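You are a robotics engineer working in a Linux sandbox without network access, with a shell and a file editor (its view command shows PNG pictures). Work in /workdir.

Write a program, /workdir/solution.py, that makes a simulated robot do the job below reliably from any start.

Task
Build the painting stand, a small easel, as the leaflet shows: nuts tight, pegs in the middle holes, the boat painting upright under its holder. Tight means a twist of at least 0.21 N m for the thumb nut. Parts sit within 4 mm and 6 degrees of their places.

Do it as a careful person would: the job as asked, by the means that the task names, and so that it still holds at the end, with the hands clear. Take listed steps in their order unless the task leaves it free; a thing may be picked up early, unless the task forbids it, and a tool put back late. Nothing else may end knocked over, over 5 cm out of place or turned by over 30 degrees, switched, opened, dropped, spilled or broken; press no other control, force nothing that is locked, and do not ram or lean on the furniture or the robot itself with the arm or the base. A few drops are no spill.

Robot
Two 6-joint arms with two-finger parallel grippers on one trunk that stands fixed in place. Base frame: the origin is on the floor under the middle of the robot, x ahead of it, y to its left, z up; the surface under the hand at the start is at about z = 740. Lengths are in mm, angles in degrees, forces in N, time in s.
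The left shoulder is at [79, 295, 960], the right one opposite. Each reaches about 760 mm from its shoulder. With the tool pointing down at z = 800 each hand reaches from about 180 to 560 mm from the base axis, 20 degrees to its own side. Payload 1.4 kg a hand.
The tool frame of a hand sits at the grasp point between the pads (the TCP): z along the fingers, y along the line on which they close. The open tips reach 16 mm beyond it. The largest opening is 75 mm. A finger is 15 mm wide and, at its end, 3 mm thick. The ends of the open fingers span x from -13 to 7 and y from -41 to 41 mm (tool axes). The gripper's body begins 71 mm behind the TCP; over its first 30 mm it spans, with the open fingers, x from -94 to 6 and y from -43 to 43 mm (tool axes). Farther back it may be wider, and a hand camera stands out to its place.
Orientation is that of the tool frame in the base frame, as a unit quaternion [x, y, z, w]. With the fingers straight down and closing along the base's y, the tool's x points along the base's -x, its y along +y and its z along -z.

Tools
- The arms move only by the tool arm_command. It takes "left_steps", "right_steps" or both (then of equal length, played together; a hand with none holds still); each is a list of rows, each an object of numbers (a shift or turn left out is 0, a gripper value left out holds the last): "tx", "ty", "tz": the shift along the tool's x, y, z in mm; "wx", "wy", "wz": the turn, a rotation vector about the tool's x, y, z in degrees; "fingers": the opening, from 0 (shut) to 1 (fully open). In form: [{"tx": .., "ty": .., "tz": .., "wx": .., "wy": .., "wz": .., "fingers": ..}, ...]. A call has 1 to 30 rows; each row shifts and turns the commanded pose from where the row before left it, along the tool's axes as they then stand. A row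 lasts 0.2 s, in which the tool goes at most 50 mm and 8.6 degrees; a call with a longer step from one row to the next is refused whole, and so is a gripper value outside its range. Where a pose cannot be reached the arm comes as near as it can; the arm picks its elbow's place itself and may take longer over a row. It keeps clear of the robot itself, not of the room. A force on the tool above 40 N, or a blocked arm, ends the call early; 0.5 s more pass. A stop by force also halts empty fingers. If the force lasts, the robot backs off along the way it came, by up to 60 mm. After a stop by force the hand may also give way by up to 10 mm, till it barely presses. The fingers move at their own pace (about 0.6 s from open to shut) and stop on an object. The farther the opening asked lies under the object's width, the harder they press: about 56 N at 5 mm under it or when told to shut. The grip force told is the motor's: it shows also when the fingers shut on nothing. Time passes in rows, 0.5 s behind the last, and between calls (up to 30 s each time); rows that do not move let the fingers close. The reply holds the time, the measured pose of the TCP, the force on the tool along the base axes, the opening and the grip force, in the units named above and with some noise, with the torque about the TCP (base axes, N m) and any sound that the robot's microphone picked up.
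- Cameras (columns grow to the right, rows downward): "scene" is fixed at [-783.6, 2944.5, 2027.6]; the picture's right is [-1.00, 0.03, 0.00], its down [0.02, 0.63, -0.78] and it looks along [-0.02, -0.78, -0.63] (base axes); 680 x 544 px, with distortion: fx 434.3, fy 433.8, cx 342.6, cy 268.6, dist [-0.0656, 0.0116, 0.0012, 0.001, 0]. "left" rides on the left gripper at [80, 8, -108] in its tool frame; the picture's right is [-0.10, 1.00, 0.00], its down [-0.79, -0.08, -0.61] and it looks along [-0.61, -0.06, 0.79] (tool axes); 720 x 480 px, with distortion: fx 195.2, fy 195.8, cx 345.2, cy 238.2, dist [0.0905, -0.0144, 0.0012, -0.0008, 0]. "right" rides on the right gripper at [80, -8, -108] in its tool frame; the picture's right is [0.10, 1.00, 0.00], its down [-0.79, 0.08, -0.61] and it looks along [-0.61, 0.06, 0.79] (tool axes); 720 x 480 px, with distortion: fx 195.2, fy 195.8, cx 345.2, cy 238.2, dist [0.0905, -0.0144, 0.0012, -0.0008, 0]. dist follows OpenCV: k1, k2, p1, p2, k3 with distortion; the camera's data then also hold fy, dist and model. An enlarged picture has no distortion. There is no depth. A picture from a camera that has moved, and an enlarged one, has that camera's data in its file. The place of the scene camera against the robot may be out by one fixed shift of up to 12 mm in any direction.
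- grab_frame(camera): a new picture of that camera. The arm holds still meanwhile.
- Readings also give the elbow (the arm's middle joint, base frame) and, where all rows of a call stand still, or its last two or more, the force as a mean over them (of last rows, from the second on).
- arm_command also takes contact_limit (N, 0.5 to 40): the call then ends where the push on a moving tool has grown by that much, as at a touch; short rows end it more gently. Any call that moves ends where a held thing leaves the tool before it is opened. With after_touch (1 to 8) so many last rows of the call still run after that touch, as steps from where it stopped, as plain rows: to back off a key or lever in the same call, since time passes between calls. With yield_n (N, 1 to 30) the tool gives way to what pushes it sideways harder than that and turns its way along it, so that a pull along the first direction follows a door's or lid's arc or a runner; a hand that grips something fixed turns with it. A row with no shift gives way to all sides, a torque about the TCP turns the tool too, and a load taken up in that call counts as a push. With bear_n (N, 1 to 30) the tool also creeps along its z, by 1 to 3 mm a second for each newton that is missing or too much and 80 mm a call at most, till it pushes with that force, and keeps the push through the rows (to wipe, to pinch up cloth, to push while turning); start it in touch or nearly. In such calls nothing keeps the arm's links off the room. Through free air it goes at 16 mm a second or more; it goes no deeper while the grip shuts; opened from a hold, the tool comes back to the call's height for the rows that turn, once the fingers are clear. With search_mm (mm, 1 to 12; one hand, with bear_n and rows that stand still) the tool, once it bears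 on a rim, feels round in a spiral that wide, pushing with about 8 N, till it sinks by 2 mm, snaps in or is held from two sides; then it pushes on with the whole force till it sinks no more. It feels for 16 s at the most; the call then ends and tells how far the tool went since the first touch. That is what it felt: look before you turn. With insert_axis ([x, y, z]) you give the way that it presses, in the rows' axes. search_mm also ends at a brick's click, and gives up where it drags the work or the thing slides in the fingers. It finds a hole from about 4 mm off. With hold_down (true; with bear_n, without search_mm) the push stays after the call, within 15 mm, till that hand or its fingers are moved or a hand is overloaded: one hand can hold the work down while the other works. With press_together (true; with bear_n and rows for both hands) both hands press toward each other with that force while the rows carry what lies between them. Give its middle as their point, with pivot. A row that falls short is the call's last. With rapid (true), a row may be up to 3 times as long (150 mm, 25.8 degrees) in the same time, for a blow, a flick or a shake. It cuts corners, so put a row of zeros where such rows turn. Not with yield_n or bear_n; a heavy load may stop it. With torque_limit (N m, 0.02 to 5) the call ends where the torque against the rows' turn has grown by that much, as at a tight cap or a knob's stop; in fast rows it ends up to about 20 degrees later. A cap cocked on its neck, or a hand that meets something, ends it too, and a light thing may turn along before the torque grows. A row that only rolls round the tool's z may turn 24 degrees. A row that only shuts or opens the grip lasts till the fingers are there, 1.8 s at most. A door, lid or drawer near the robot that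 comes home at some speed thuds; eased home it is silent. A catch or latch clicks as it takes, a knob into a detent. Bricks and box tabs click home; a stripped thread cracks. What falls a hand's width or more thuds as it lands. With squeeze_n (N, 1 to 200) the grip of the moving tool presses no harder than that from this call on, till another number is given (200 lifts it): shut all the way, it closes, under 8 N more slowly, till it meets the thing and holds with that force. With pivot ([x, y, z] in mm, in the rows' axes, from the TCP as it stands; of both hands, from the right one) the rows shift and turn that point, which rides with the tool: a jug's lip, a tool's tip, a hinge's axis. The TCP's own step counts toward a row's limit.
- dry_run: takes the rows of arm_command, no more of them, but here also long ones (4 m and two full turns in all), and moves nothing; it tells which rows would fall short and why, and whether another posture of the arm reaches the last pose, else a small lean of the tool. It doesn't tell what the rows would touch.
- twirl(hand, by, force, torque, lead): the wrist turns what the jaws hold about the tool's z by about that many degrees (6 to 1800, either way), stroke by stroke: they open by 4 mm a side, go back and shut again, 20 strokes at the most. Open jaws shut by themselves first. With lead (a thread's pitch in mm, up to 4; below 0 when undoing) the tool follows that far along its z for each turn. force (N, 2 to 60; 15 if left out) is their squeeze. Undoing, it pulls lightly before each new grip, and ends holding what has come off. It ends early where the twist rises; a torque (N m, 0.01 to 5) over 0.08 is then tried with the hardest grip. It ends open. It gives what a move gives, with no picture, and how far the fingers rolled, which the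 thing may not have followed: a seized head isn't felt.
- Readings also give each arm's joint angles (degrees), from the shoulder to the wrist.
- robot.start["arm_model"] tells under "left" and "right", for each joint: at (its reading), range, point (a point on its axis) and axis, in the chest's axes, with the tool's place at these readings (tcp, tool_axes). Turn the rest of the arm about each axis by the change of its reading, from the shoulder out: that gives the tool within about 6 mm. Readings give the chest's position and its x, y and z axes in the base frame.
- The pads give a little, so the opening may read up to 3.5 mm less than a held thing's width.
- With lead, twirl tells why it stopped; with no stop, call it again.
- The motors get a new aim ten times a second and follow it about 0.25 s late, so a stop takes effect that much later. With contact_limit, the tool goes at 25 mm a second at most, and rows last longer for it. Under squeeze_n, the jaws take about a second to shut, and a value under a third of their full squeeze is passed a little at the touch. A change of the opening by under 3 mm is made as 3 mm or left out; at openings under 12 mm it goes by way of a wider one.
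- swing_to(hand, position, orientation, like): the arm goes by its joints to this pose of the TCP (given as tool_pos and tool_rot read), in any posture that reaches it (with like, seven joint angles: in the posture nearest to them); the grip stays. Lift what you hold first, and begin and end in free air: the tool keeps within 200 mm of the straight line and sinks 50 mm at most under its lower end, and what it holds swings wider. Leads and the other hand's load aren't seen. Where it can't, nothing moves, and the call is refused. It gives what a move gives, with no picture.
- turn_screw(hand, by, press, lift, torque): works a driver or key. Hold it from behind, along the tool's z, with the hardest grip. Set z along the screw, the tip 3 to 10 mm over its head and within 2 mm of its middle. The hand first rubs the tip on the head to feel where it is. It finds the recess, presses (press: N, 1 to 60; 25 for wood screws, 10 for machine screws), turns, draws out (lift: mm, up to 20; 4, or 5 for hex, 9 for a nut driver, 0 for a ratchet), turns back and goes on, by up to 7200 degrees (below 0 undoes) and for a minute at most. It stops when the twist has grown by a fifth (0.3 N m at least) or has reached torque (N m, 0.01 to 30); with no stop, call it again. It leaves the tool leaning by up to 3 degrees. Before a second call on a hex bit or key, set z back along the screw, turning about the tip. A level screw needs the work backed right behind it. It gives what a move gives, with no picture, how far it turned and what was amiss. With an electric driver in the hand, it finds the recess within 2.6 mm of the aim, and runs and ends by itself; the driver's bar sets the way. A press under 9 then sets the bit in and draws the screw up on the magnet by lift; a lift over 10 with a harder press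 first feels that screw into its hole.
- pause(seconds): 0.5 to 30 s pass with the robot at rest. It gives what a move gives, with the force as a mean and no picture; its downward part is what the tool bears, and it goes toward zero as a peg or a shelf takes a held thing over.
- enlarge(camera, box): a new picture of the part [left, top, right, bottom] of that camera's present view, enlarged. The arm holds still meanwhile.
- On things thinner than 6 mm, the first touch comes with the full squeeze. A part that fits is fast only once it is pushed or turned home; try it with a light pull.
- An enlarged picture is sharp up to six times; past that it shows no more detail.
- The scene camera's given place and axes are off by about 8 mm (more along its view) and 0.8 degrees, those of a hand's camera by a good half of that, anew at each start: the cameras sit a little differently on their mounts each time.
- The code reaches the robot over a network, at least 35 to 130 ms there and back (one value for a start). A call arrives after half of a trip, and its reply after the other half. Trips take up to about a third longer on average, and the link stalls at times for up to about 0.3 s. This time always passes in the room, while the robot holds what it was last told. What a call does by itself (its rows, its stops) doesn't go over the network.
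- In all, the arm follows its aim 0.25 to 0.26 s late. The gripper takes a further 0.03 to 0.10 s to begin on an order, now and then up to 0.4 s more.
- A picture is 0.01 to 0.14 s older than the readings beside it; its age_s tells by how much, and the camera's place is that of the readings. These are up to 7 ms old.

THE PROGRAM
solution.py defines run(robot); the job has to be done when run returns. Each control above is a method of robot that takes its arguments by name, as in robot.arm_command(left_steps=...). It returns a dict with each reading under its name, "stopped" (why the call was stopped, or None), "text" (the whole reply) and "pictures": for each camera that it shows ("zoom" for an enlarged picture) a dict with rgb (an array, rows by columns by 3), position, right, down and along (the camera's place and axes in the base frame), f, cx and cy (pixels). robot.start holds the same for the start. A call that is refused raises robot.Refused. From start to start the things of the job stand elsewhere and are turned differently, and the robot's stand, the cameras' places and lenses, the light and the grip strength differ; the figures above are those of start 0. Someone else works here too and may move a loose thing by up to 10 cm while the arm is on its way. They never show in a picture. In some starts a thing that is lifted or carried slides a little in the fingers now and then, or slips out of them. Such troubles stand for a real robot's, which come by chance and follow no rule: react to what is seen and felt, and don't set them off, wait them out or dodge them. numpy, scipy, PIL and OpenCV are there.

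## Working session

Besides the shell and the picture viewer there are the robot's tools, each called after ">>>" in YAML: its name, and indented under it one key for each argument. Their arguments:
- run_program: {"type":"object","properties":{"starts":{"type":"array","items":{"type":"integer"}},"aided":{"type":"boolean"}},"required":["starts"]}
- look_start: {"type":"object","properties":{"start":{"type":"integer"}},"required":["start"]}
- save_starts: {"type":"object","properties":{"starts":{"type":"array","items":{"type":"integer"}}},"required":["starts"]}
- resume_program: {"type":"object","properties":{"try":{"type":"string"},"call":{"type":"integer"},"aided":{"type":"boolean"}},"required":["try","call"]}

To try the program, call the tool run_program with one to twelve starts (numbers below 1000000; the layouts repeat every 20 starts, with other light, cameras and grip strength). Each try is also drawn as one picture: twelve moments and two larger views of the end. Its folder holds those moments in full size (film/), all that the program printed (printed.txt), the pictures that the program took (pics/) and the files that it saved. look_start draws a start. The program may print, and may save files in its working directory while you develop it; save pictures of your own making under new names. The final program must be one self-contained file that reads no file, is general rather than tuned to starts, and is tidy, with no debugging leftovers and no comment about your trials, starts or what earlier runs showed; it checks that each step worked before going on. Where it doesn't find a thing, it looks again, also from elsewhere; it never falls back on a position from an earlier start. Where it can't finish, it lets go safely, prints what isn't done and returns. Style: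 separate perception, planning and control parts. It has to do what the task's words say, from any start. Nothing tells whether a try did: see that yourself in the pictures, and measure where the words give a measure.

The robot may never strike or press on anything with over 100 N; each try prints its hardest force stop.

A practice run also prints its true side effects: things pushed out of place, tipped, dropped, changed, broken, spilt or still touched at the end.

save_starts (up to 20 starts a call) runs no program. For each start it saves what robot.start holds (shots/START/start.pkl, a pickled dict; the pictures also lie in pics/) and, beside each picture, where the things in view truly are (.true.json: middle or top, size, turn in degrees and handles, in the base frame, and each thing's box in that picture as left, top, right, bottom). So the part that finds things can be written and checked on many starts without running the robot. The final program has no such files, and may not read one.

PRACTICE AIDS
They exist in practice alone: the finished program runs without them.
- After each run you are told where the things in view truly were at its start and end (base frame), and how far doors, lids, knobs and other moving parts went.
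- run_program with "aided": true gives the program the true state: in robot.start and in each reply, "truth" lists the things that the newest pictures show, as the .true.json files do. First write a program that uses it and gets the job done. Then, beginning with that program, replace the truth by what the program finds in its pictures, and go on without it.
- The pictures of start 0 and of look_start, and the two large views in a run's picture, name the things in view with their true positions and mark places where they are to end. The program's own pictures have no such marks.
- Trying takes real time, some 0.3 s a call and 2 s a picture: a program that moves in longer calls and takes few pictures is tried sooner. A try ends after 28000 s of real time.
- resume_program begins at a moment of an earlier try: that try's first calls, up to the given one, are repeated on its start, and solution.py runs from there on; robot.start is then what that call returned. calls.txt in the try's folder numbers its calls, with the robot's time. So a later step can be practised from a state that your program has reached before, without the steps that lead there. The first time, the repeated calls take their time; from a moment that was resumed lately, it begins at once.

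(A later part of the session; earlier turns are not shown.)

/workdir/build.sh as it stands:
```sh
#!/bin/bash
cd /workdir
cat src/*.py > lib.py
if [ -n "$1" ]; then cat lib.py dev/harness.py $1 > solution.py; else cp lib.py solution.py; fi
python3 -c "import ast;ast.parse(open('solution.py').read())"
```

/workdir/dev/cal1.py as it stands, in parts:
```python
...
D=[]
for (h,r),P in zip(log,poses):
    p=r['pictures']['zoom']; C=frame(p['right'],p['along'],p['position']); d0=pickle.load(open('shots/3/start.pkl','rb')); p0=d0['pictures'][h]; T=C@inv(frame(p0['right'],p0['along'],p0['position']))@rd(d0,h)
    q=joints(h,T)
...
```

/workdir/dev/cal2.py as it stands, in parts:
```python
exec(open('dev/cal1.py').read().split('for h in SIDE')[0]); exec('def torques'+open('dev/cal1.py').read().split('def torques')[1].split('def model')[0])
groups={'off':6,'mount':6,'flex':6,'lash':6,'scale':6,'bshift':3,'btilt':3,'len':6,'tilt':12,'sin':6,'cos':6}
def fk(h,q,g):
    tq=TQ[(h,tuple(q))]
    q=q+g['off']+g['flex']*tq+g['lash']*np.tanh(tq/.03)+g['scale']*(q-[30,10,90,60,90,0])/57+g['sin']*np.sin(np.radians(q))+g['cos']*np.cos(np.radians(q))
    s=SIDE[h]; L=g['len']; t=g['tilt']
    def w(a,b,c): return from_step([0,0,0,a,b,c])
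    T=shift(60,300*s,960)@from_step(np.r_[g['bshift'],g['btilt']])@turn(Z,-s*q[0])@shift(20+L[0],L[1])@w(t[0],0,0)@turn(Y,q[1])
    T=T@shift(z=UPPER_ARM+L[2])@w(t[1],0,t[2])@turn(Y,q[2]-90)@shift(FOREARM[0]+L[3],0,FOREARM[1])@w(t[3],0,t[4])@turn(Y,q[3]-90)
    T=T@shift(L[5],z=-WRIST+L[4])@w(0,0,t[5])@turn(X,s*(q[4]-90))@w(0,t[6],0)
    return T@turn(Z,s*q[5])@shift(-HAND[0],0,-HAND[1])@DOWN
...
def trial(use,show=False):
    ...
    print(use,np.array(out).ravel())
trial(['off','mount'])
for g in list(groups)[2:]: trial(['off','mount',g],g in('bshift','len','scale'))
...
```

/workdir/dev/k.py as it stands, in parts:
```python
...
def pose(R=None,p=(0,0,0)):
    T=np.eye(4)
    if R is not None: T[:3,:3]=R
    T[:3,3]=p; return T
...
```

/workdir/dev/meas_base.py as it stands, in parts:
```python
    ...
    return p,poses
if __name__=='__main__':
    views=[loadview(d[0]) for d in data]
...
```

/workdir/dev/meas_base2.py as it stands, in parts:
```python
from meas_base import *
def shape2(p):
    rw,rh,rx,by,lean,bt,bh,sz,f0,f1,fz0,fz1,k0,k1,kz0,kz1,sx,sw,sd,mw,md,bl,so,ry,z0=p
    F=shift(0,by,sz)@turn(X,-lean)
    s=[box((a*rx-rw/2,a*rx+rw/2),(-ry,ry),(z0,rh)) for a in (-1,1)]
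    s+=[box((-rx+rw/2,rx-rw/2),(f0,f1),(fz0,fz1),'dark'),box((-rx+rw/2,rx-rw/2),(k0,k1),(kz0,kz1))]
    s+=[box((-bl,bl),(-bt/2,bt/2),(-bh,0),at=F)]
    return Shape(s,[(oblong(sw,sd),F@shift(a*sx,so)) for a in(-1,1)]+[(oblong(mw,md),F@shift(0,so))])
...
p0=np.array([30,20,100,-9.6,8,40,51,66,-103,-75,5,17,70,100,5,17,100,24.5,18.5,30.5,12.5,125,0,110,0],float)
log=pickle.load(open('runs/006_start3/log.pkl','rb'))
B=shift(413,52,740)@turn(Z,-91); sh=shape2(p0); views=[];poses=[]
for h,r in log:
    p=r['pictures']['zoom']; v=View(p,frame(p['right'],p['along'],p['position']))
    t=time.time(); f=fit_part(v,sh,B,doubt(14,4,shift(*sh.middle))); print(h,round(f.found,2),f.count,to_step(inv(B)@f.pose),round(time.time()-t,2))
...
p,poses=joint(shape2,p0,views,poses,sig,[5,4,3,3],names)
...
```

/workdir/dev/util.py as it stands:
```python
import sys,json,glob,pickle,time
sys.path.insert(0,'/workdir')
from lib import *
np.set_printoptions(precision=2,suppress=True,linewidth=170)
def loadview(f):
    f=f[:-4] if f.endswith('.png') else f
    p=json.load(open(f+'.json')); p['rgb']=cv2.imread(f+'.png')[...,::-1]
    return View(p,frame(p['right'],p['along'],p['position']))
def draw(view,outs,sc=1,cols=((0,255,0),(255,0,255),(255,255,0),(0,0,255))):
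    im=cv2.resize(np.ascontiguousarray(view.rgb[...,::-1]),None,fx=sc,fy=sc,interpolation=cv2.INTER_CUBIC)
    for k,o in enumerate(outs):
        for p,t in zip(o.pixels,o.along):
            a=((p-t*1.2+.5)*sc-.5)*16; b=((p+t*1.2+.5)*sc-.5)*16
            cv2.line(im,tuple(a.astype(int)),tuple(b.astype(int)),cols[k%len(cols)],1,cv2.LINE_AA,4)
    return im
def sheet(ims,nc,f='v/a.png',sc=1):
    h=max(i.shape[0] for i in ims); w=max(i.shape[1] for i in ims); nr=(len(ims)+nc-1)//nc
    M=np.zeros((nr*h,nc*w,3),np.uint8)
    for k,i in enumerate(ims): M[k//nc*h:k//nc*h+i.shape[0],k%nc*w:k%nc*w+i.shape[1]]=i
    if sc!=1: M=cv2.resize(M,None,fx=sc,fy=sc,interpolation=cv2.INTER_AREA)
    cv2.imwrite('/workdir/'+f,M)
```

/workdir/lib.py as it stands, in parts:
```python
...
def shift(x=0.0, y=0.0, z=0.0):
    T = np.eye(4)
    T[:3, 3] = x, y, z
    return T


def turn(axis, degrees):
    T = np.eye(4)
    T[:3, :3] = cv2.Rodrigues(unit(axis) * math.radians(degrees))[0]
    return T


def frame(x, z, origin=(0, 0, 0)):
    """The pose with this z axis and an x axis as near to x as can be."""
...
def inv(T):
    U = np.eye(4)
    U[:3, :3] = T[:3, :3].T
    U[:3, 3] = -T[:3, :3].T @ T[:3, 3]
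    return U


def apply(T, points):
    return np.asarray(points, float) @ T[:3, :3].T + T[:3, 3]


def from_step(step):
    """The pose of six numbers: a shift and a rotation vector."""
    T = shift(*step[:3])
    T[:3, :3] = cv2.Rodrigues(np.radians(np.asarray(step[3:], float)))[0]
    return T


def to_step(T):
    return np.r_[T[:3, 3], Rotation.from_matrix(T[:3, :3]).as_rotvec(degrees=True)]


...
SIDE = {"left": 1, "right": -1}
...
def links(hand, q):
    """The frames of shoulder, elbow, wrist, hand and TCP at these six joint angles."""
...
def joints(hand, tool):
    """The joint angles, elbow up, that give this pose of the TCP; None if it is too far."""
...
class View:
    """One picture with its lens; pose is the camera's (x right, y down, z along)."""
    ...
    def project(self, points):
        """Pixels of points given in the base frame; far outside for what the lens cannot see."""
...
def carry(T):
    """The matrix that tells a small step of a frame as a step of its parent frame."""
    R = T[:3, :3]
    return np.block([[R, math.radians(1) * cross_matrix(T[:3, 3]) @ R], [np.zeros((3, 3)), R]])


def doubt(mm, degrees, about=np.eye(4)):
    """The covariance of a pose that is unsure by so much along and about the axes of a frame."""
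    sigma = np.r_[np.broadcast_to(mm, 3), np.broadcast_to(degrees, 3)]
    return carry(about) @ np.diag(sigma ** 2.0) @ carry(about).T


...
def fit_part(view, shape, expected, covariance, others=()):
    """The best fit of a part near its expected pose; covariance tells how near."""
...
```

View /workdir/v/a.png

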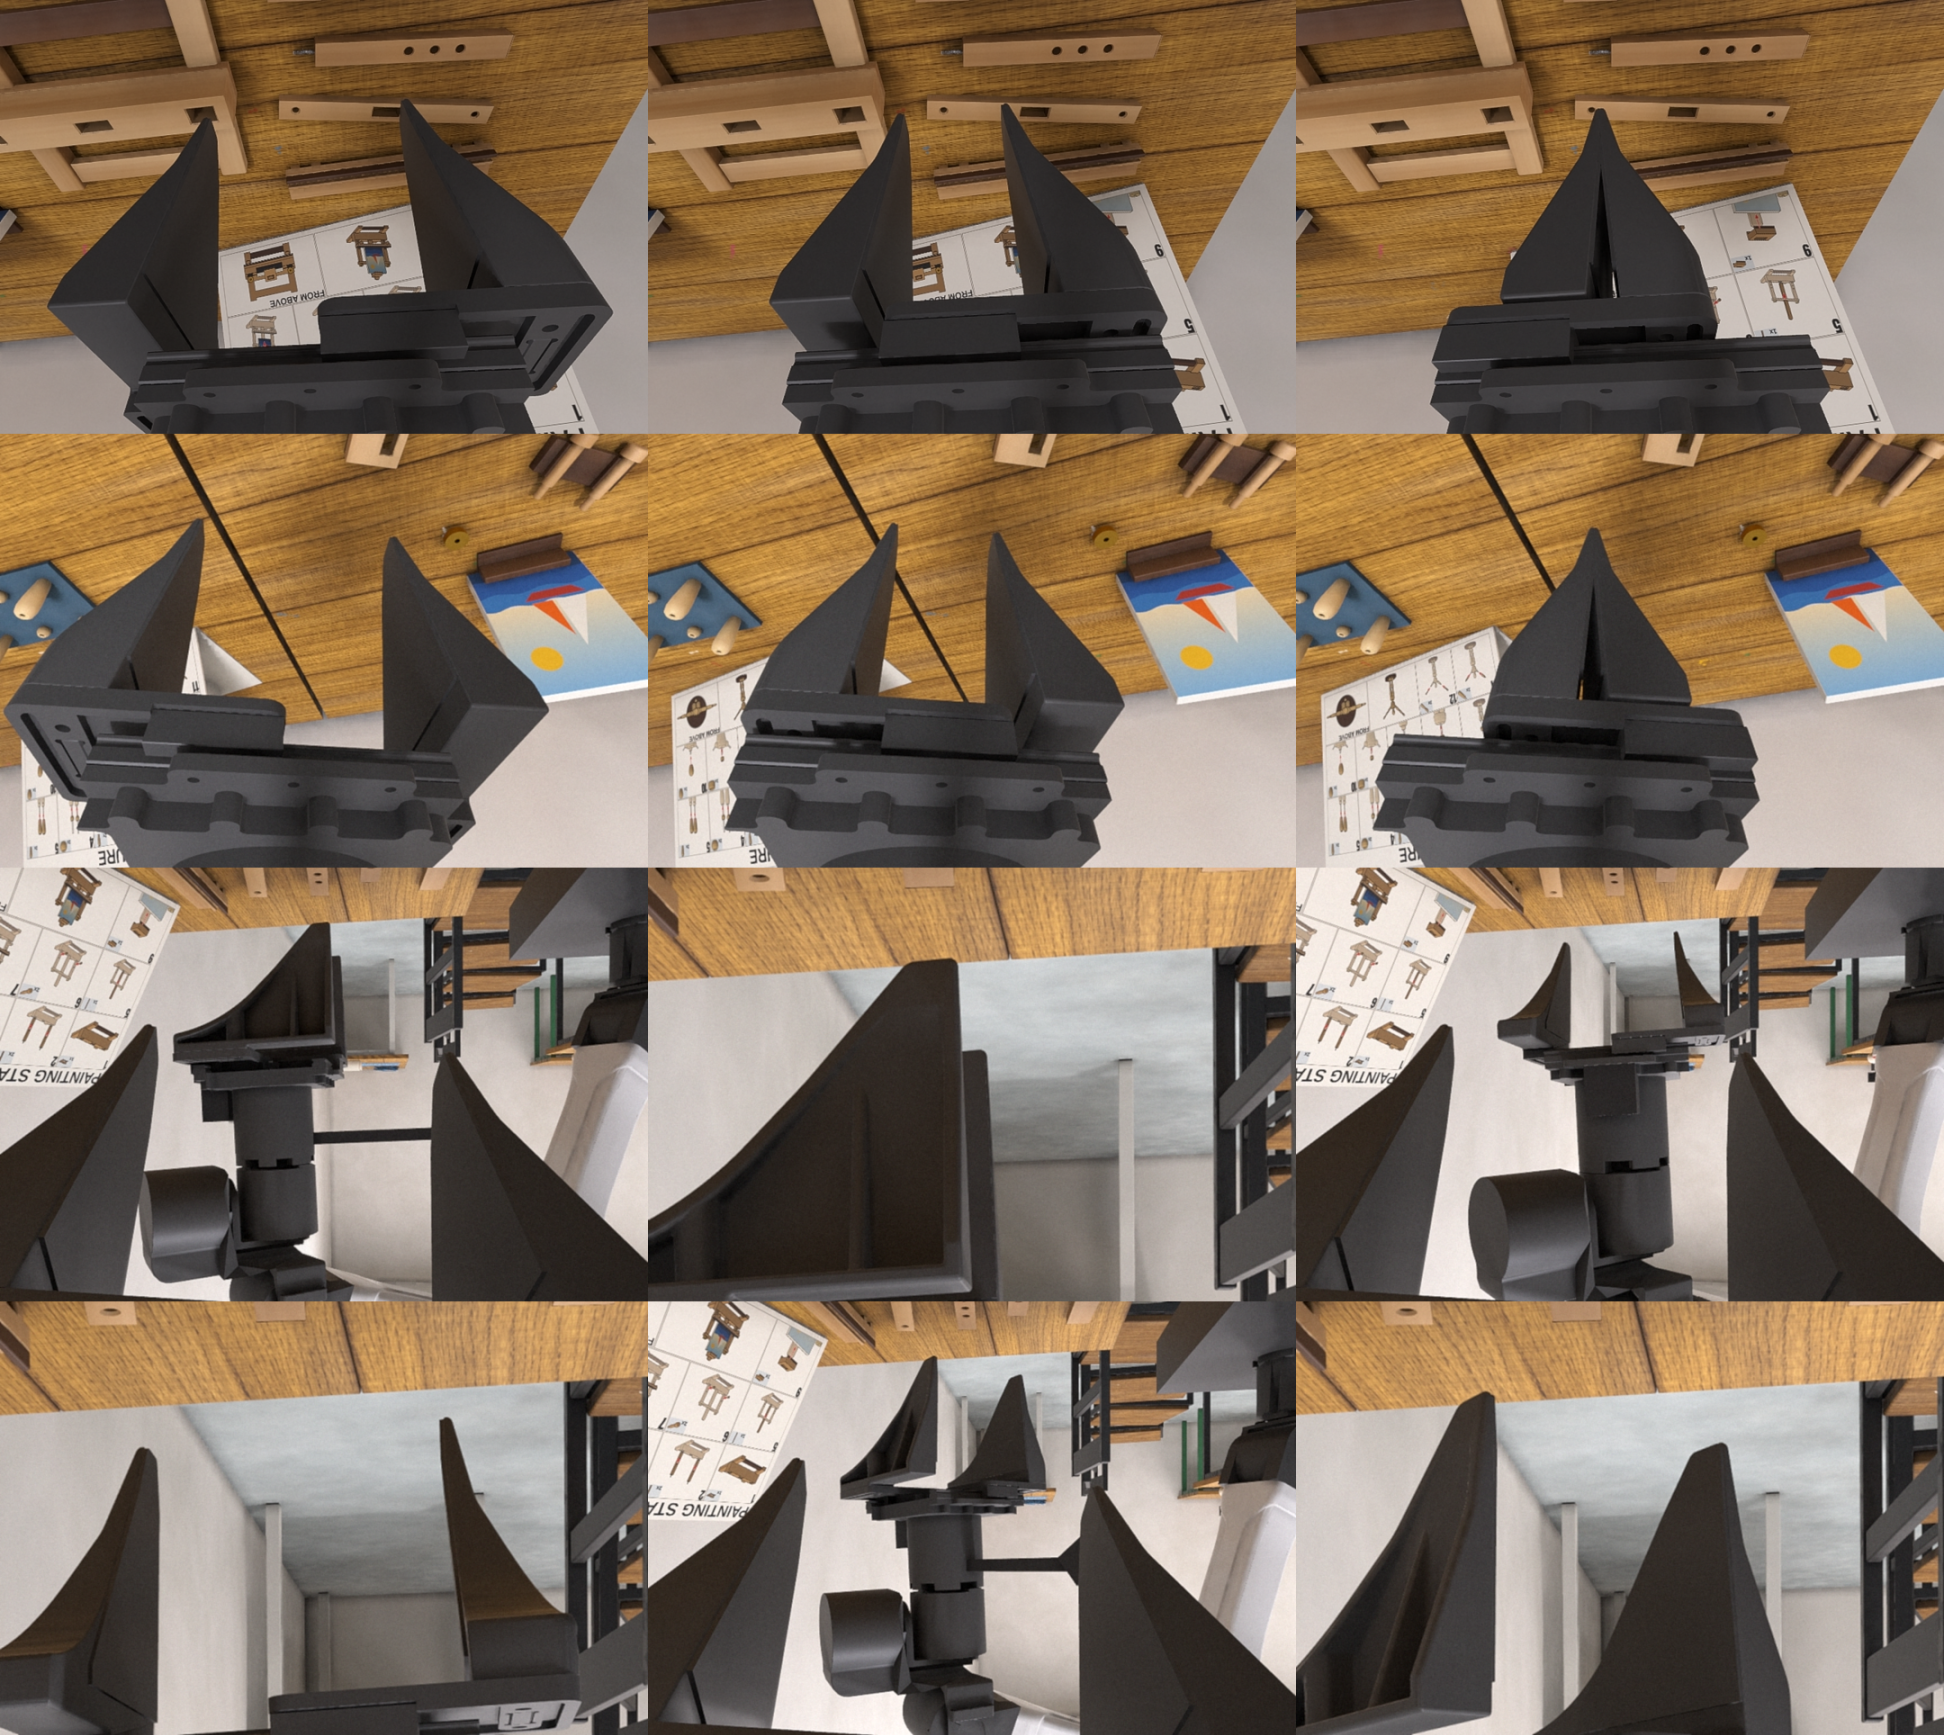

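```bash
cd /workdir; cat > src/44_estimate.py <<'E'


# =============================================================================
# Perception: where the hands and the things truly are, from all sightings
# =============================================================================

class Arm:
    """The true pose of a hand at given readings. Its errors are learnt from pictures:
    joint zeros, the stand's shift and tilt, the joints' give under weight, the camera's seat."""

    USUAL = np.r_[np.zeros(11), 0.05, 0.03, 0.35, 0.8, 0.0, np.zeros(6)]
    SPREAD = np.r_[1.0, 1.0, 1.5, 3.0, 3.0, 3.0, 12, 12, 12, 0.8, 0.8, 0.04, 0.06, 0.3, 0.5, 0.7, 3, 3, 5, 0.5, 0.5, 0.5]
    WEIGHTS = [(0.0137, (0, 0, 130)), (0.0098, (120, 0, 55)), (0.0044, (0, 0, -50)),
               (0.0039, (0, 0, -10)), (0.0078, (-25, 0, -95))]

    def __init__(self, hand, seat):
        self.hand, self.seat = hand, seat
        self.errors = self.USUAL.copy()

    def axes(self, frames):
        """A point on each joint's axis, and its direction."""
        s = SIDE[self.hand]
        shoulder, elbow, wrist, palm = frames[:4]
        points = [apply(shoulder, (0, 0, 0)) - 20 * np.cross(shoulder[:3, 1], Z)]
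        points += [T[:3, 3] for T in (shoulder, elbow, wrist, palm, palm)]
        ways = [-s * Z, shoulder[:3, 1], elbow[:3, 1], wrist[:3, 1], s * palm[:3, 0], s * palm[:3, 2]]
        return np.array(points), np.array(ways)

    def torques(self, q):
        """Gravity's torque in N m on all joints but the first."""
        frames = links(self.hand, q)
        points, ways = self.axes(frames)
        weights = np.array([weight for weight, _ in self.WEIGHTS])
        moments = np.array([weight * apply(T, centre) for T, (weight, centre) in zip(frames, self.WEIGHTS)])
        levers = np.cumsum(moments[::-1], 0)[::-1] - np.cumsum(weights[::-1])[::-1, None] * points[1:]
        return (np.cross(levers, -Z) * ways[1:]).sum(1)

    def chain(self, q, torques):
        root = shift(60, 300 * SIDE[self.hand], 960)
        stand = root @ from_step(np.r_[self.errors[6:11], 0]) @ inv(root)
        return root, stand, links(self.hand, q + self.errors[:6] + np.r_[0, self.errors[11:16] * torques])

    def tool(self, q):
        _, stand, frames = self.chain(q, self.torques(q))
        return stand @ frames[-1]

    def mount(self):
        """The camera's pose in the tool frame."""
        return self.seat @ from_step(self.errors[16:])

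    def camera(self, q, torques):
        """The camera's pose, and its steps (base frame) for a unit of each error."""
        root, stand, frames = self.chain(q, torques)
        camera = stand @ frames[-1] @ self.mount()
        points, ways = self.axes(frames)
        screws = carry(stand) @ np.c_[np.radians(np.cross(points, ways)), ways].T
        return camera, np.hstack([screws, carry(stand @ root)[:, :5], screws[:, 1:] * torques, carry(camera)])

    def solve(self, tool):
        """The joint readings at which the hand truly has this pose; None if it is too far."""
        aim = tool
        for _ in range(4):
            q = joints(self.hand, aim)
            if q is None:
                return None
            aim = aim @ inv(self.tool(q)) @ tool
        return joints(self.hand, aim)


class Place:
    """Where something rests, with what was known of that before it was seen."""

    def __init__(self, pose, covariance):
        self.pose = self.guess = pose
        self.covariance = self.guess_covariance = covariance


class Sighting:
    """A fit, kept as the pose of a place in the camera's frame. Without a place it is of the hand."""

    def __init__(self, arm, q, view, fit, place, offset=np.eye(4)):
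        self.arm, self.q, self.torques, self.place = arm, q, arm.torques(q), place
        self.seen = inv(view.pose) @ fit.pose @ inv(offset)
        information = carry(inv(offset)).T @ fit.information @ carry(inv(offset))
        shake = doubt(0.4, 0.1, inv(self.seen) @ shift(z=130))
        self.weight = np.linalg.solve(np.eye(6) + information @ shake, information)


class Estimator:
    """Least squares over both arms' errors and all places."""

    def __init__(self, arms):
        self.arms, self.sightings = list(arms), []
        self.covariance = np.diag(np.tile(Arm.SPREAD, 2) ** 2)

    def span(self, arm):
        n = len(Arm.SPREAD)
        return slice(n * self.arms.index(arm), n * self.arms.index(arm) + n)

    def camera_doubt(self, arm, q, pose):
        """The covariance, in steps of this pose, that the arm's errors give to a thing seen there."""
        slopes = carry(inv(pose)) @ arm.camera(q, arm.torques(q))[1]
        return slopes @ self.covariance[self.span(arm), self.span(arm)] @ slopes.T

    def miss(self, sighting):
        """By what step a sighting misses its place, and the change of that with the arm's errors."""
        arm = sighting.arm
        if sighting.place is None:
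            seen = arm.mount() @ sighting.seen
            slopes = np.zeros((6, len(Arm.SPREAD)))
            slopes[:, 16:] = carry(inv(sighting.seen))
            return to_step(seen), slopes
        camera, slopes = arm.camera(sighting.q, sighting.torques)
        back = inv(sighting.place.pose)
        return to_step(back @ camera @ sighting.seen), carry(back) @ slopes

    def update(self, rounds=2):
        places = list({id(s.place): s.place for s in self.sightings if s.place is not None}.values())
        n = 2 * len(Arm.SPREAD)
        spans = {id(place): slice(n + 6 * k, n + 6 * k + 6) for k, place in enumerate(places)}
        for _ in range(rounds):
            normal, pull = np.zeros((n + 6 * len(places),) * 2), np.zeros(n + 6 * len(places))
            for arm in self.arms:
                normal[self.span(arm), self.span(arm)] = np.diag(Arm.SPREAD ** -2)
                pull[self.span(arm)] = (Arm.USUAL - arm.errors) / Arm.SPREAD ** 2
            for place in places:
                span, stiffness = spans[id(place)], np.linalg.inv(place.guess_covariance)
                normal[span, span], pull[span] = stiffness, stiffness @ to_step(inv(place.pose) @ place.guess)
            for sighting in self.sightings:
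                miss, slopes = self.miss(sighting)
                columns = np.r_[self.span(sighting.arm)]
                if sighting.place is not None:
                    slopes, columns = np.hstack([slopes, -np.eye(6)]), np.r_[columns, spans[id(sighting.place)]]
                weight = sighting.weight / (1 + miss @ sighting.weight @ miss / 25)
                normal[np.ix_(columns, columns)] += slopes.T @ weight @ slopes
                pull[columns] -= slopes.T @ weight @ miss
            self.covariance = np.linalg.inv(normal)
            step = self.covariance @ pull
            for arm in self.arms:
                arm.errors = arm.errors + step[self.span(arm)]
            for place in places:
                span = spans[id(place)]
                place.pose, place.covariance = place.pose @ from_step(step[span]), self.covariance[span, span]
E
./build.sh; cat >> dev/util.py <<'E'
def rd(r,h):
    T=shift(*r[h+'_tool_pos']); T[:3,:3]=Rotation.from_quat(r[h+'_tool_rot']).as_matrix(); return T
def camof(p): return frame(p['right'],p['along'],p['position'])
E
cat > dev/cal3.py <<'E'
from util import *
src=open('dev/meas_base2.py').read(); exec('def shape2'+src.split('def shape2')[1].split('names=')[0])
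sh=shape2([30,16.7,100,-9.3,7.9,40.4,51.5,62.4,-102.9,-75.2,3,13.8,70.2,100.5,2.1,13.4,100,24,17.8,30,11.8,125,-.5,110,0])
d0=pickle.load(open('shots/3/start.pkl','rb'))
arms={h:Arm(h,inv(rd(d0,h))@camof(d0['pictures'][h])) for h in SIDE}; est=Estimator(arms.values())
log=pickle.load(open('runs/006_start3/log.pkl','rb'))
B=shift(413,52,742)@turn(Z,-91); P=Place(B,doubt((.4,.4,3),(.05,.05,.3)))
def mk(h,p):
    q=joints(h,camof(p)@inv(arms[h].seat)); return q,View(p,arms[h].tool(q)@arms[h].mount())
for h,r in log:
    q,v=mk(h,r['pictures']['zoom'])
    f=fit_part(v,sh,P.pose,4*(P.covariance+est.camera_doubt(arms[h],q,P.pose))+doubt(1,.3))
    if __name__=='__main__': print(h,round(f.found,2),to_step(inv(P.pose)@f.pose))
    est.sightings.append(Sighting(arms[h],q,v,f,P)); t=time.time(); est.update(3)
print(time.time()-t,to_step(inv(B)@P.pose))
for a in arms.values(): print(a.errors); print(np.sqrt(np.diag(est.covariance))[est.span(a)])
pickle.dump({h:(a.seat,a.errors) for h,a in arms.items()},open('v/cal3.pkl','wb'))
E
python3 dev/cal3.py
```

```text
left 0.72 [  3.31 -11.23  -6.11  -2.9   -1.    -0.38]
left 0.77 [-5.68  0.95 -3.79 -0.57 -0.03  0.45]
left 0.74 [-2.89 -6.34 -7.89 -0.6   0.3  -0.28]
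left 0.77 [0.49 0.41 0.78 0.08 0.12 0.03]
left 0.77 [ 0.69 -0.54  0.29 -0.02 -0.12 -0.1 ]
left 0.76 [-1.67  0.15 -1.2  -0.04  0.09 -0.09]
left 0.77 [ 2.89 -0.5   0.12 -0.03 -0.17 -0.14]
left 0.69 [-1.85  0.16 -0.27 -0.08 -0.02  0.23]
left 0.69 [ 0.73  0.33 -0.38  0.08 -0.03  0.05]
left 0.81 [ 1.38 -0.04  0.76 -0.01 -0.13 -0.2 ]
left 0.73 [-1.17  0.04 -0.09 -0.1   0.01  0.16]
left 0.82 [ 0.34  1.05  0.43  0.19  0.07 -0.05]
left 0.74 [-0.16  1.16  0.16 -0.07 -0.09  0.09]
left 0.78 [ 0.3  -0.4  -0.32 -0.01 -0.01 -0.15]
left 0.73 [ 1.18 -0.73 -0.32  0.02 -0.05 -0.16]
left 0.79 [-0.24 -0.28  0.42 -0.04  0.    0.01]
left 0.74 [-0.3   0.67  0.01  0.02 -0.17  0.11]
left 0.71 [ 0.84 -0.21  0.04 -0.   -0.   -0.02]
right 0.77 [-31.11  -2.13   5.53   1.57   3.04   2.86]
right 0.71 [-0.    7.82  5.57  0.42 -0.44 -0.82]
right 0.66 [ 3.05  1.15 -0.65 -0.1  -0.11 -0.27]
right 0.63 [ 0.03  0.15 -0.06 -0.18 -0.34  0.06]
right 0.72 [-1.2  -0.96  0.63 -0.1   0.14 -0.04]
right 0.73 [-0.65 -0.76  0.21 -0.11  0.21 -0.09]
right 0.68 [-0.31 -0.85 -1.32 -0.2   0.06 -0.05]
right 0.64 [-1.21 -1.56 -0.13 -0.07 -0.01  0.16]
right 0.57 [-0.29  0.3   0.37  0.06  0.02 -0.05]
right 0.77 [-1.02 -0.11  1.08  0.1   0.06  0.01]
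right 0.58 [ 0.58 -0.2  -0.01  0.11 -0.19  0.1 ]
right 0.7 [-0.51  0.22 -0.34  0.15  0.02  0.05]
right 0.73 [-0.97 -0.53 -0.37 -0.08  0.13  0.1 ]
right 0.53 [ 1.26 -0.23  1.18 -0.04  0.03 -0.21]
right 0.73 [-0.32  0.55  0.79  0.11  0.01  0.03]
right 0.66 [ 0.16 -0.36 -0.42 -0.11  0.15 -0.13]
right 0.77 [ 0.8   0.87 -0.28  0.07  0.07 -0.06]
right 0.68 [-1.51 -1.07 -0.04 -0.03  0.03  0.25]
0.03846859931945801 [-0.   -0.02  0.22 -0.01 -0.   -0.01]
[ 0.74 -0.33  0.07 -0.9   2.5  -0.45 -1.45 -2.94  0.57 -0.04 -0.47  0.05  0.03  0.27  0.97 -0.36 -2.59 -3.1  -1.35 -0.28 -0.15  0.09]
[0.27 0.12 0.33 0.16 0.05 0.47 1.32 1.75 2.98 0.09 0.11 0.01 0.05 0.1  0.24 0.42 1.05 0.48 0.54 0.04 0.29 0.37]
[-0.03  0.06  0.49  3.69 -0.11  2.88 16.01 -1.23 -4.33 -0.15 -1.    0.04  0.01  0.31  0.88 -0.24  1.6   3.46 -5.14 -0.36 -0.06 -0.07]
[0.27 0.14 0.4  0.26 0.05 0.47 1.78 1.7  3.14 0.1  0.12 0.01 0.05 0.09 0.22 0.46 1.03 0.53 0.57 0.05 0.29 0.37]
```

```bash
cd /workdir; python3 - <<'E'
s=open('dev/cal2.py').read()
s=s.split("trial(['off','mount'])")[0]
s=s.replace("'cos':6}","'cos':6,'dir':6}").replace("q=q+g['off']","q=q+g['dir']*DIR[(h,tuple(q))]+g['off']")
s+="""
DIR={(D[i][0],tuple(D[i][1])):np.sign(D[i][1]-D[i-1][1])*(i%18>0) for i in range(36)}
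base=['off','mount','flex','bshift','btilt']
trial(base); trial(base+['dir'],True); trial(base+['dir','lash'],True); trial(base+['dir','len'])
"""
open('dev/cal4.py','w').write(s)
E
python3 dev/cal4.py
```

```text
['off', 'mount', 'flex', 'bshift', 'btilt'] [0.37 0.08 0.47 0.08]
left 1.0 {'off': array([ 0.37, -0.07,  0.2 , -0.97,  2.49,  0.34]), 'mount': array([-0.72, -3.22, -1.8 , -0.28, -0.65,  0.73]), 'flex': array([-0.  ,  0.03,  0.01,  0.29,  1.05,  0.04]), 'bshift': array([-1.47, -2.88, -0.99]), 'btilt': array([-0.12, -0.58, -0.37]), 'dir': array([-0.11,  0.01, -0.01, -0.01, -0.03, -0.  ])}
right 2.9 {'off': array([ 0.02,  0.12,  1.04,  3.39, -0.15,  3.05]), 'mount': array([ 1.43,  2.95, -5.26, -0.37, -0.02, -0.19]), 'flex': array([ 0.  ,  0.04, -0.04,  0.48,  1.11, -0.35]), 'bshift': array([16.64, -1.57, -2.91]), 'btilt': array([-0.06, -1.15,  0.02]), 'dir': array([-0.1 , -0.02, -0.01,  0.01, -0.06, -0.03])}
['off', 'mount', 'flex', 'bshift', 'btilt', 'dir'] [0.26 0.06 0.39 0.07]
left 1.0 {'off': array([ 0.37, -0.05,  0.11, -1.49,  2.51,  0.34]), 'mount': array([-0.71, -3.19, -1.83, -0.29, -0.65,  0.73]), 'flex': array([ 0.  ,  0.04,  0.01,  0.29,  0.79, -1.12]), 'bshift': array([-1.4 , -2.91, -1.01]), 'btilt': array([-0.12, -0.58, -0.37]), 'dir': array([-0.11,  0.01, -0.01, -0.01, -0.04,  0.02]), 'lash': array([-0.  , -0.05,  0.11,  0.53,  0.05,  0.09])}
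right 2.9 {'off': array([ 0.02,  0.07,  0.54,  3.33, -0.14,  3.07]), 'mount': array([ 1.47,  2.94, -5.29, -0.37,  0.01, -0.18]), 'flex': array([-0.  ,  0.04, -0.05,  0.33,  1.12, -0.3 ]), 'bshift': array([16.68, -1.55, -2.88]), 'btilt': array([-0.05, -1.17,  0.02]), 'dir': array([-0.1 , -0.02, -0.01, -0.01, -0.05, -0.05]), 'lash': array([-0.  ,  0.07,  0.54,  0.13,  0.01, -0.02])}
['off', 'mount', 'flex', 'bshift', 'btilt', 'dir', 'lash'] [0.25 0.06 0.38 0.07]
['off', 'mount', 'flex', 'bshift', 'btilt', 'dir', 'len'] [0.24 0.06 0.36 0.07]
```

```bash
cd /workdir; cat >> dev/util.py <<'E'
def cal3():
    c=pickle.load(open('/workdir/v/cal3.pkl','rb')); arms={}
    for h in SIDE: arms[h]=Arm(h,c[h][0]); arms[h].errors=c[h][1]
    return arms
def calview(arms,h,p):
    q=joints(h,camof(p)@inv(arms[h].seat)); return View(p,arms[h].tool(q)@arms[h].mount())
def rectify(v,F,xs,ys,res,grid=10):
    gx,gy=np.meshgrid(np.arange(xs[0],xs[1],1/res),np.arange(ys[0],ys[1],1/res))
    uv=v.project(apply(F,np.dstack([gx,gy,0*gx]))).astype(np.float32)
    im=cv2.remap(np.ascontiguousarray(v.rgb[...,::-1]),uv[...,0],uv[...,1],cv2.INTER_CUBIC)
    im=(255*(im/255.)**.7).astype(np.uint8); o=im.copy()
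    for x in range(int(np.ceil(xs[0]/grid))*grid,int(xs[1]),grid):
        u=int((x-xs[0])*res); cv2.line(o,(u,0),(u,9999),(0,255,0) if x else (0,0,255),1); cv2.putText(im,str(x),(u+1,10),0,.35,(255,0,0),1);cv2.putText(o,str(x),(u+1,10),0,.35,(255,0,0),1)
    for y in range(int(np.ceil(ys[0]/grid))*grid,int(ys[1]),grid):
        u=int((y-ys[0])*res); cv2.line(o,(0,u),(9999,u),(0,255,0) if y else (0,0,255),1); cv2.putText(im,str(y),(1,u-1),0,.35,(255,0,0),1);cv2.putText(o,str(y),(1,u-1),0,.35,(255,0,0),1)
    return cv2.addWeighted(im,.7,o,.3,0)
E
python3 - <<'E'
import sys; sys.path.insert(0,'dev')
from util import *
log=pickle.load(open('runs/007_start3/log.pkl','rb')); arms=cal3(); ims=[]
def tl(i): return arms['left'].tool(joints('left',rd(log[i][2],'left')))
def V(i): return calview(arms,log[i][0],log[i][3])
for i in (6,8,10): print(apply(inv(tl(i)),V(i).pose[:3,3]))
ims.append(rectify(V(7),tl(7)@frame(X,-Y,(0,-39,0)),(-70,30),(-70,25),6,5))
ims.append(rectify(V(9),tl(9)@frame(Y,X,(-3,0,0)),(-70,70),(-70,25),6,5))
ims.append(rectify(V(6),tl(6)@frame(X,-Y,(0,-10,0)),(-150,100),(-240,25),2.4,20))
ims.append(rectify(V(8),tl(8)@frame(Y,X,(-60,0,0)),(-150,100),(-240,25),2.4,20))
sheet(ims,2)
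E
```

```text
[  35.28 -399.22 -108.98]
[-396.56  -37.43 -109.57]
[ 303.26 -258.8  -115.03]
```

View /workdir/v/a.png

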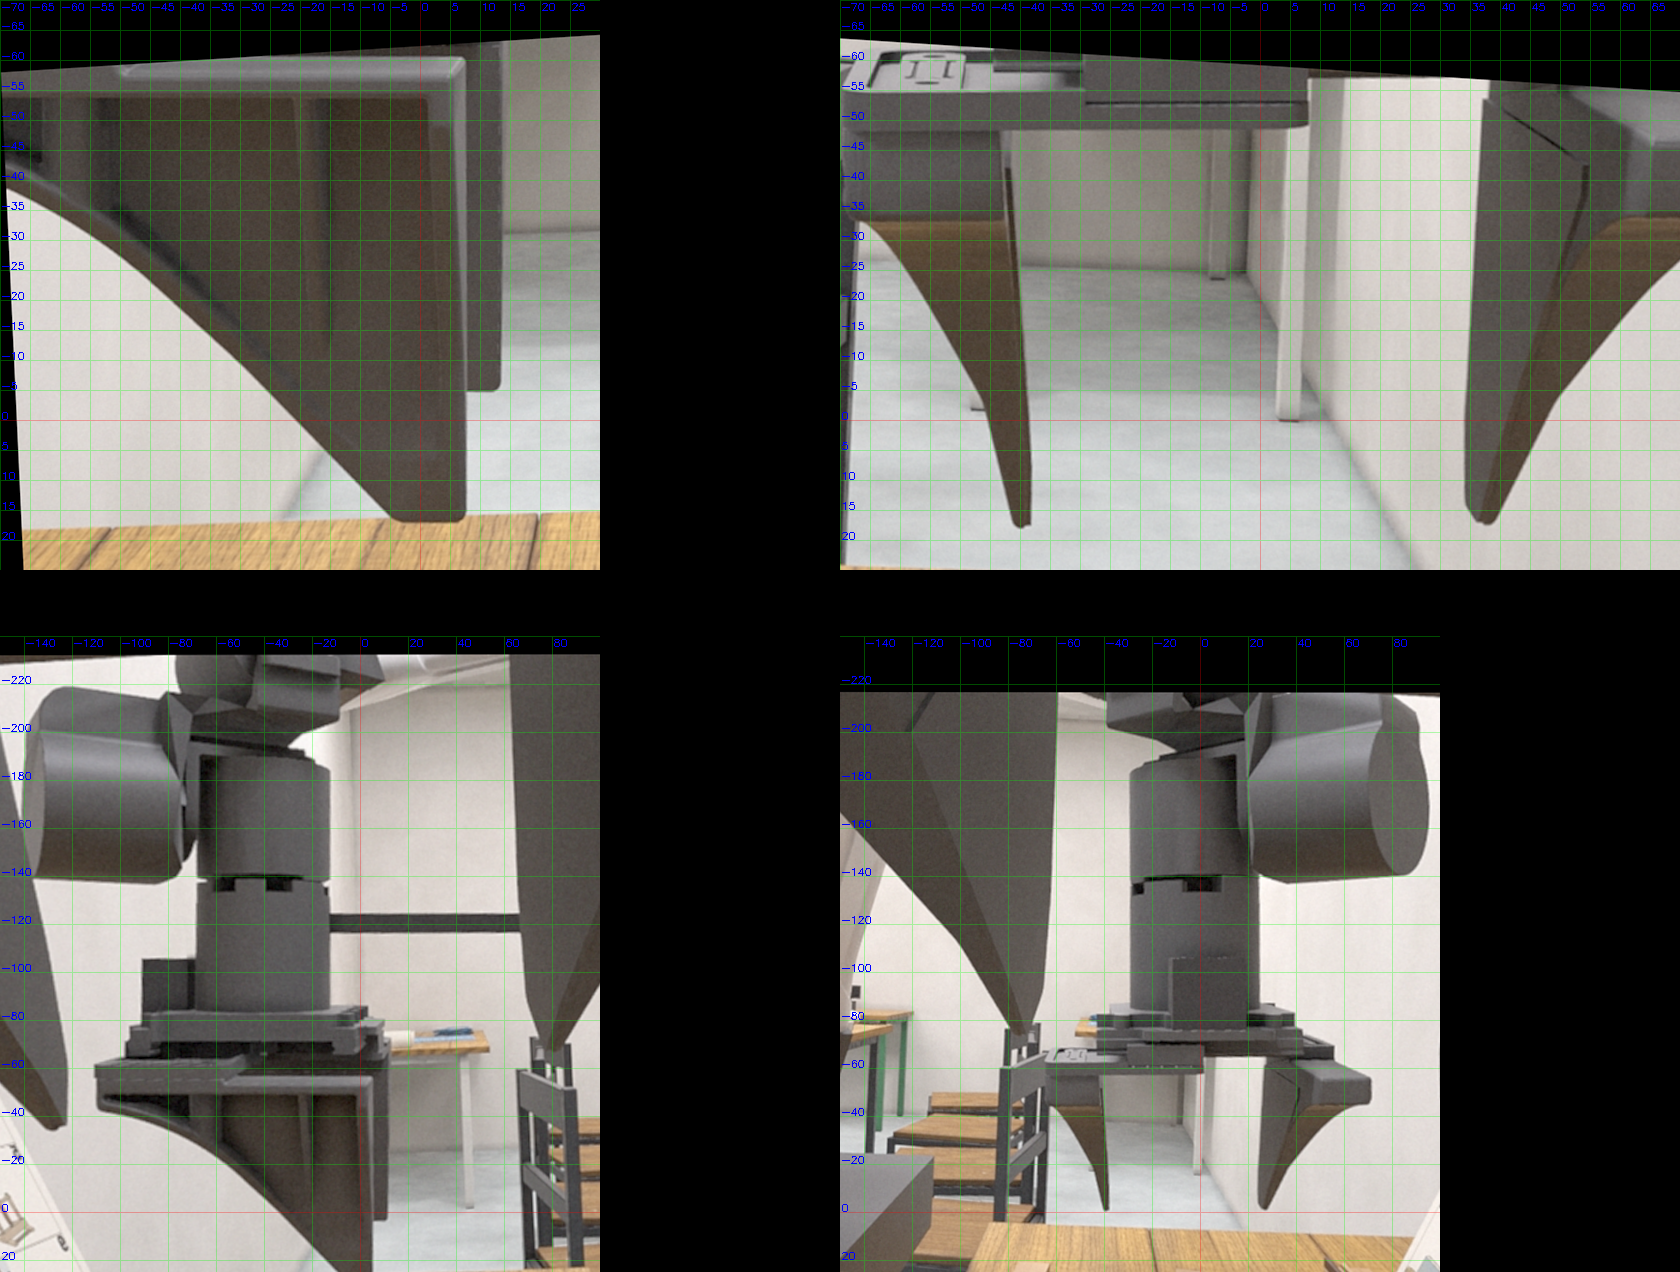

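```bash
cd /workdir; python3 - <<'E'
import sys; sys.path.insert(0,'dev')
from util import *
log=pickle.load(open('runs/007_start3/log.pkl','rb')); arms=cal3(); ims=[]
def V(i): return calview(arms,log[i][0],log[i][3])
def P(x,y,z,yaw): return shift(x,y,z)@turn(Z,yaw)
ims.append(rectify(V(12),P(426,-176,758,-121),(-65,65),(-50,50),5,5))
ims.append(rectify(V(13),P(446,-153,758,-121)@frame(Y,X),(-65,65),(-50,50),5,5))
ims.append(rectify(V(15),P(486,-305,747,0)@frame(Y,X),(-40,40),(-30,30),8,5))
ims.append(rectify(V(17),P(328,-379,763,-25),(-65,65),(-50,50),5,5))
ims.append(rectify(V(18),P(328,-379,740,-25)@shift(-28)@frame(Y,X),(-40,40),(-20,40),8,5))
ims.append(rectify(V(21),P(556,336,740,-88)@shift(125)@frame(Y,X),(-40,40),(-20,40),8,5))
ims.append(rectify(V(22),P(556,336,740,-88)@shift(0,-20)@frame(X,-Y),(-140,-60),(-20,40),8,5))
ims.append(rectify(V(19),P(328,-379,740,-25)@shift(0,-26)@frame(X,-Y),(-40,40),(-20,40),8,5))
ims.append(rectify(V(16),P(564,-225,740,-88)@shift(0,-8)@frame(X,-Y),(-130,130),(-20,190),2.4,20))
sheet(ims,3)
E
```

```text
(no output)
```

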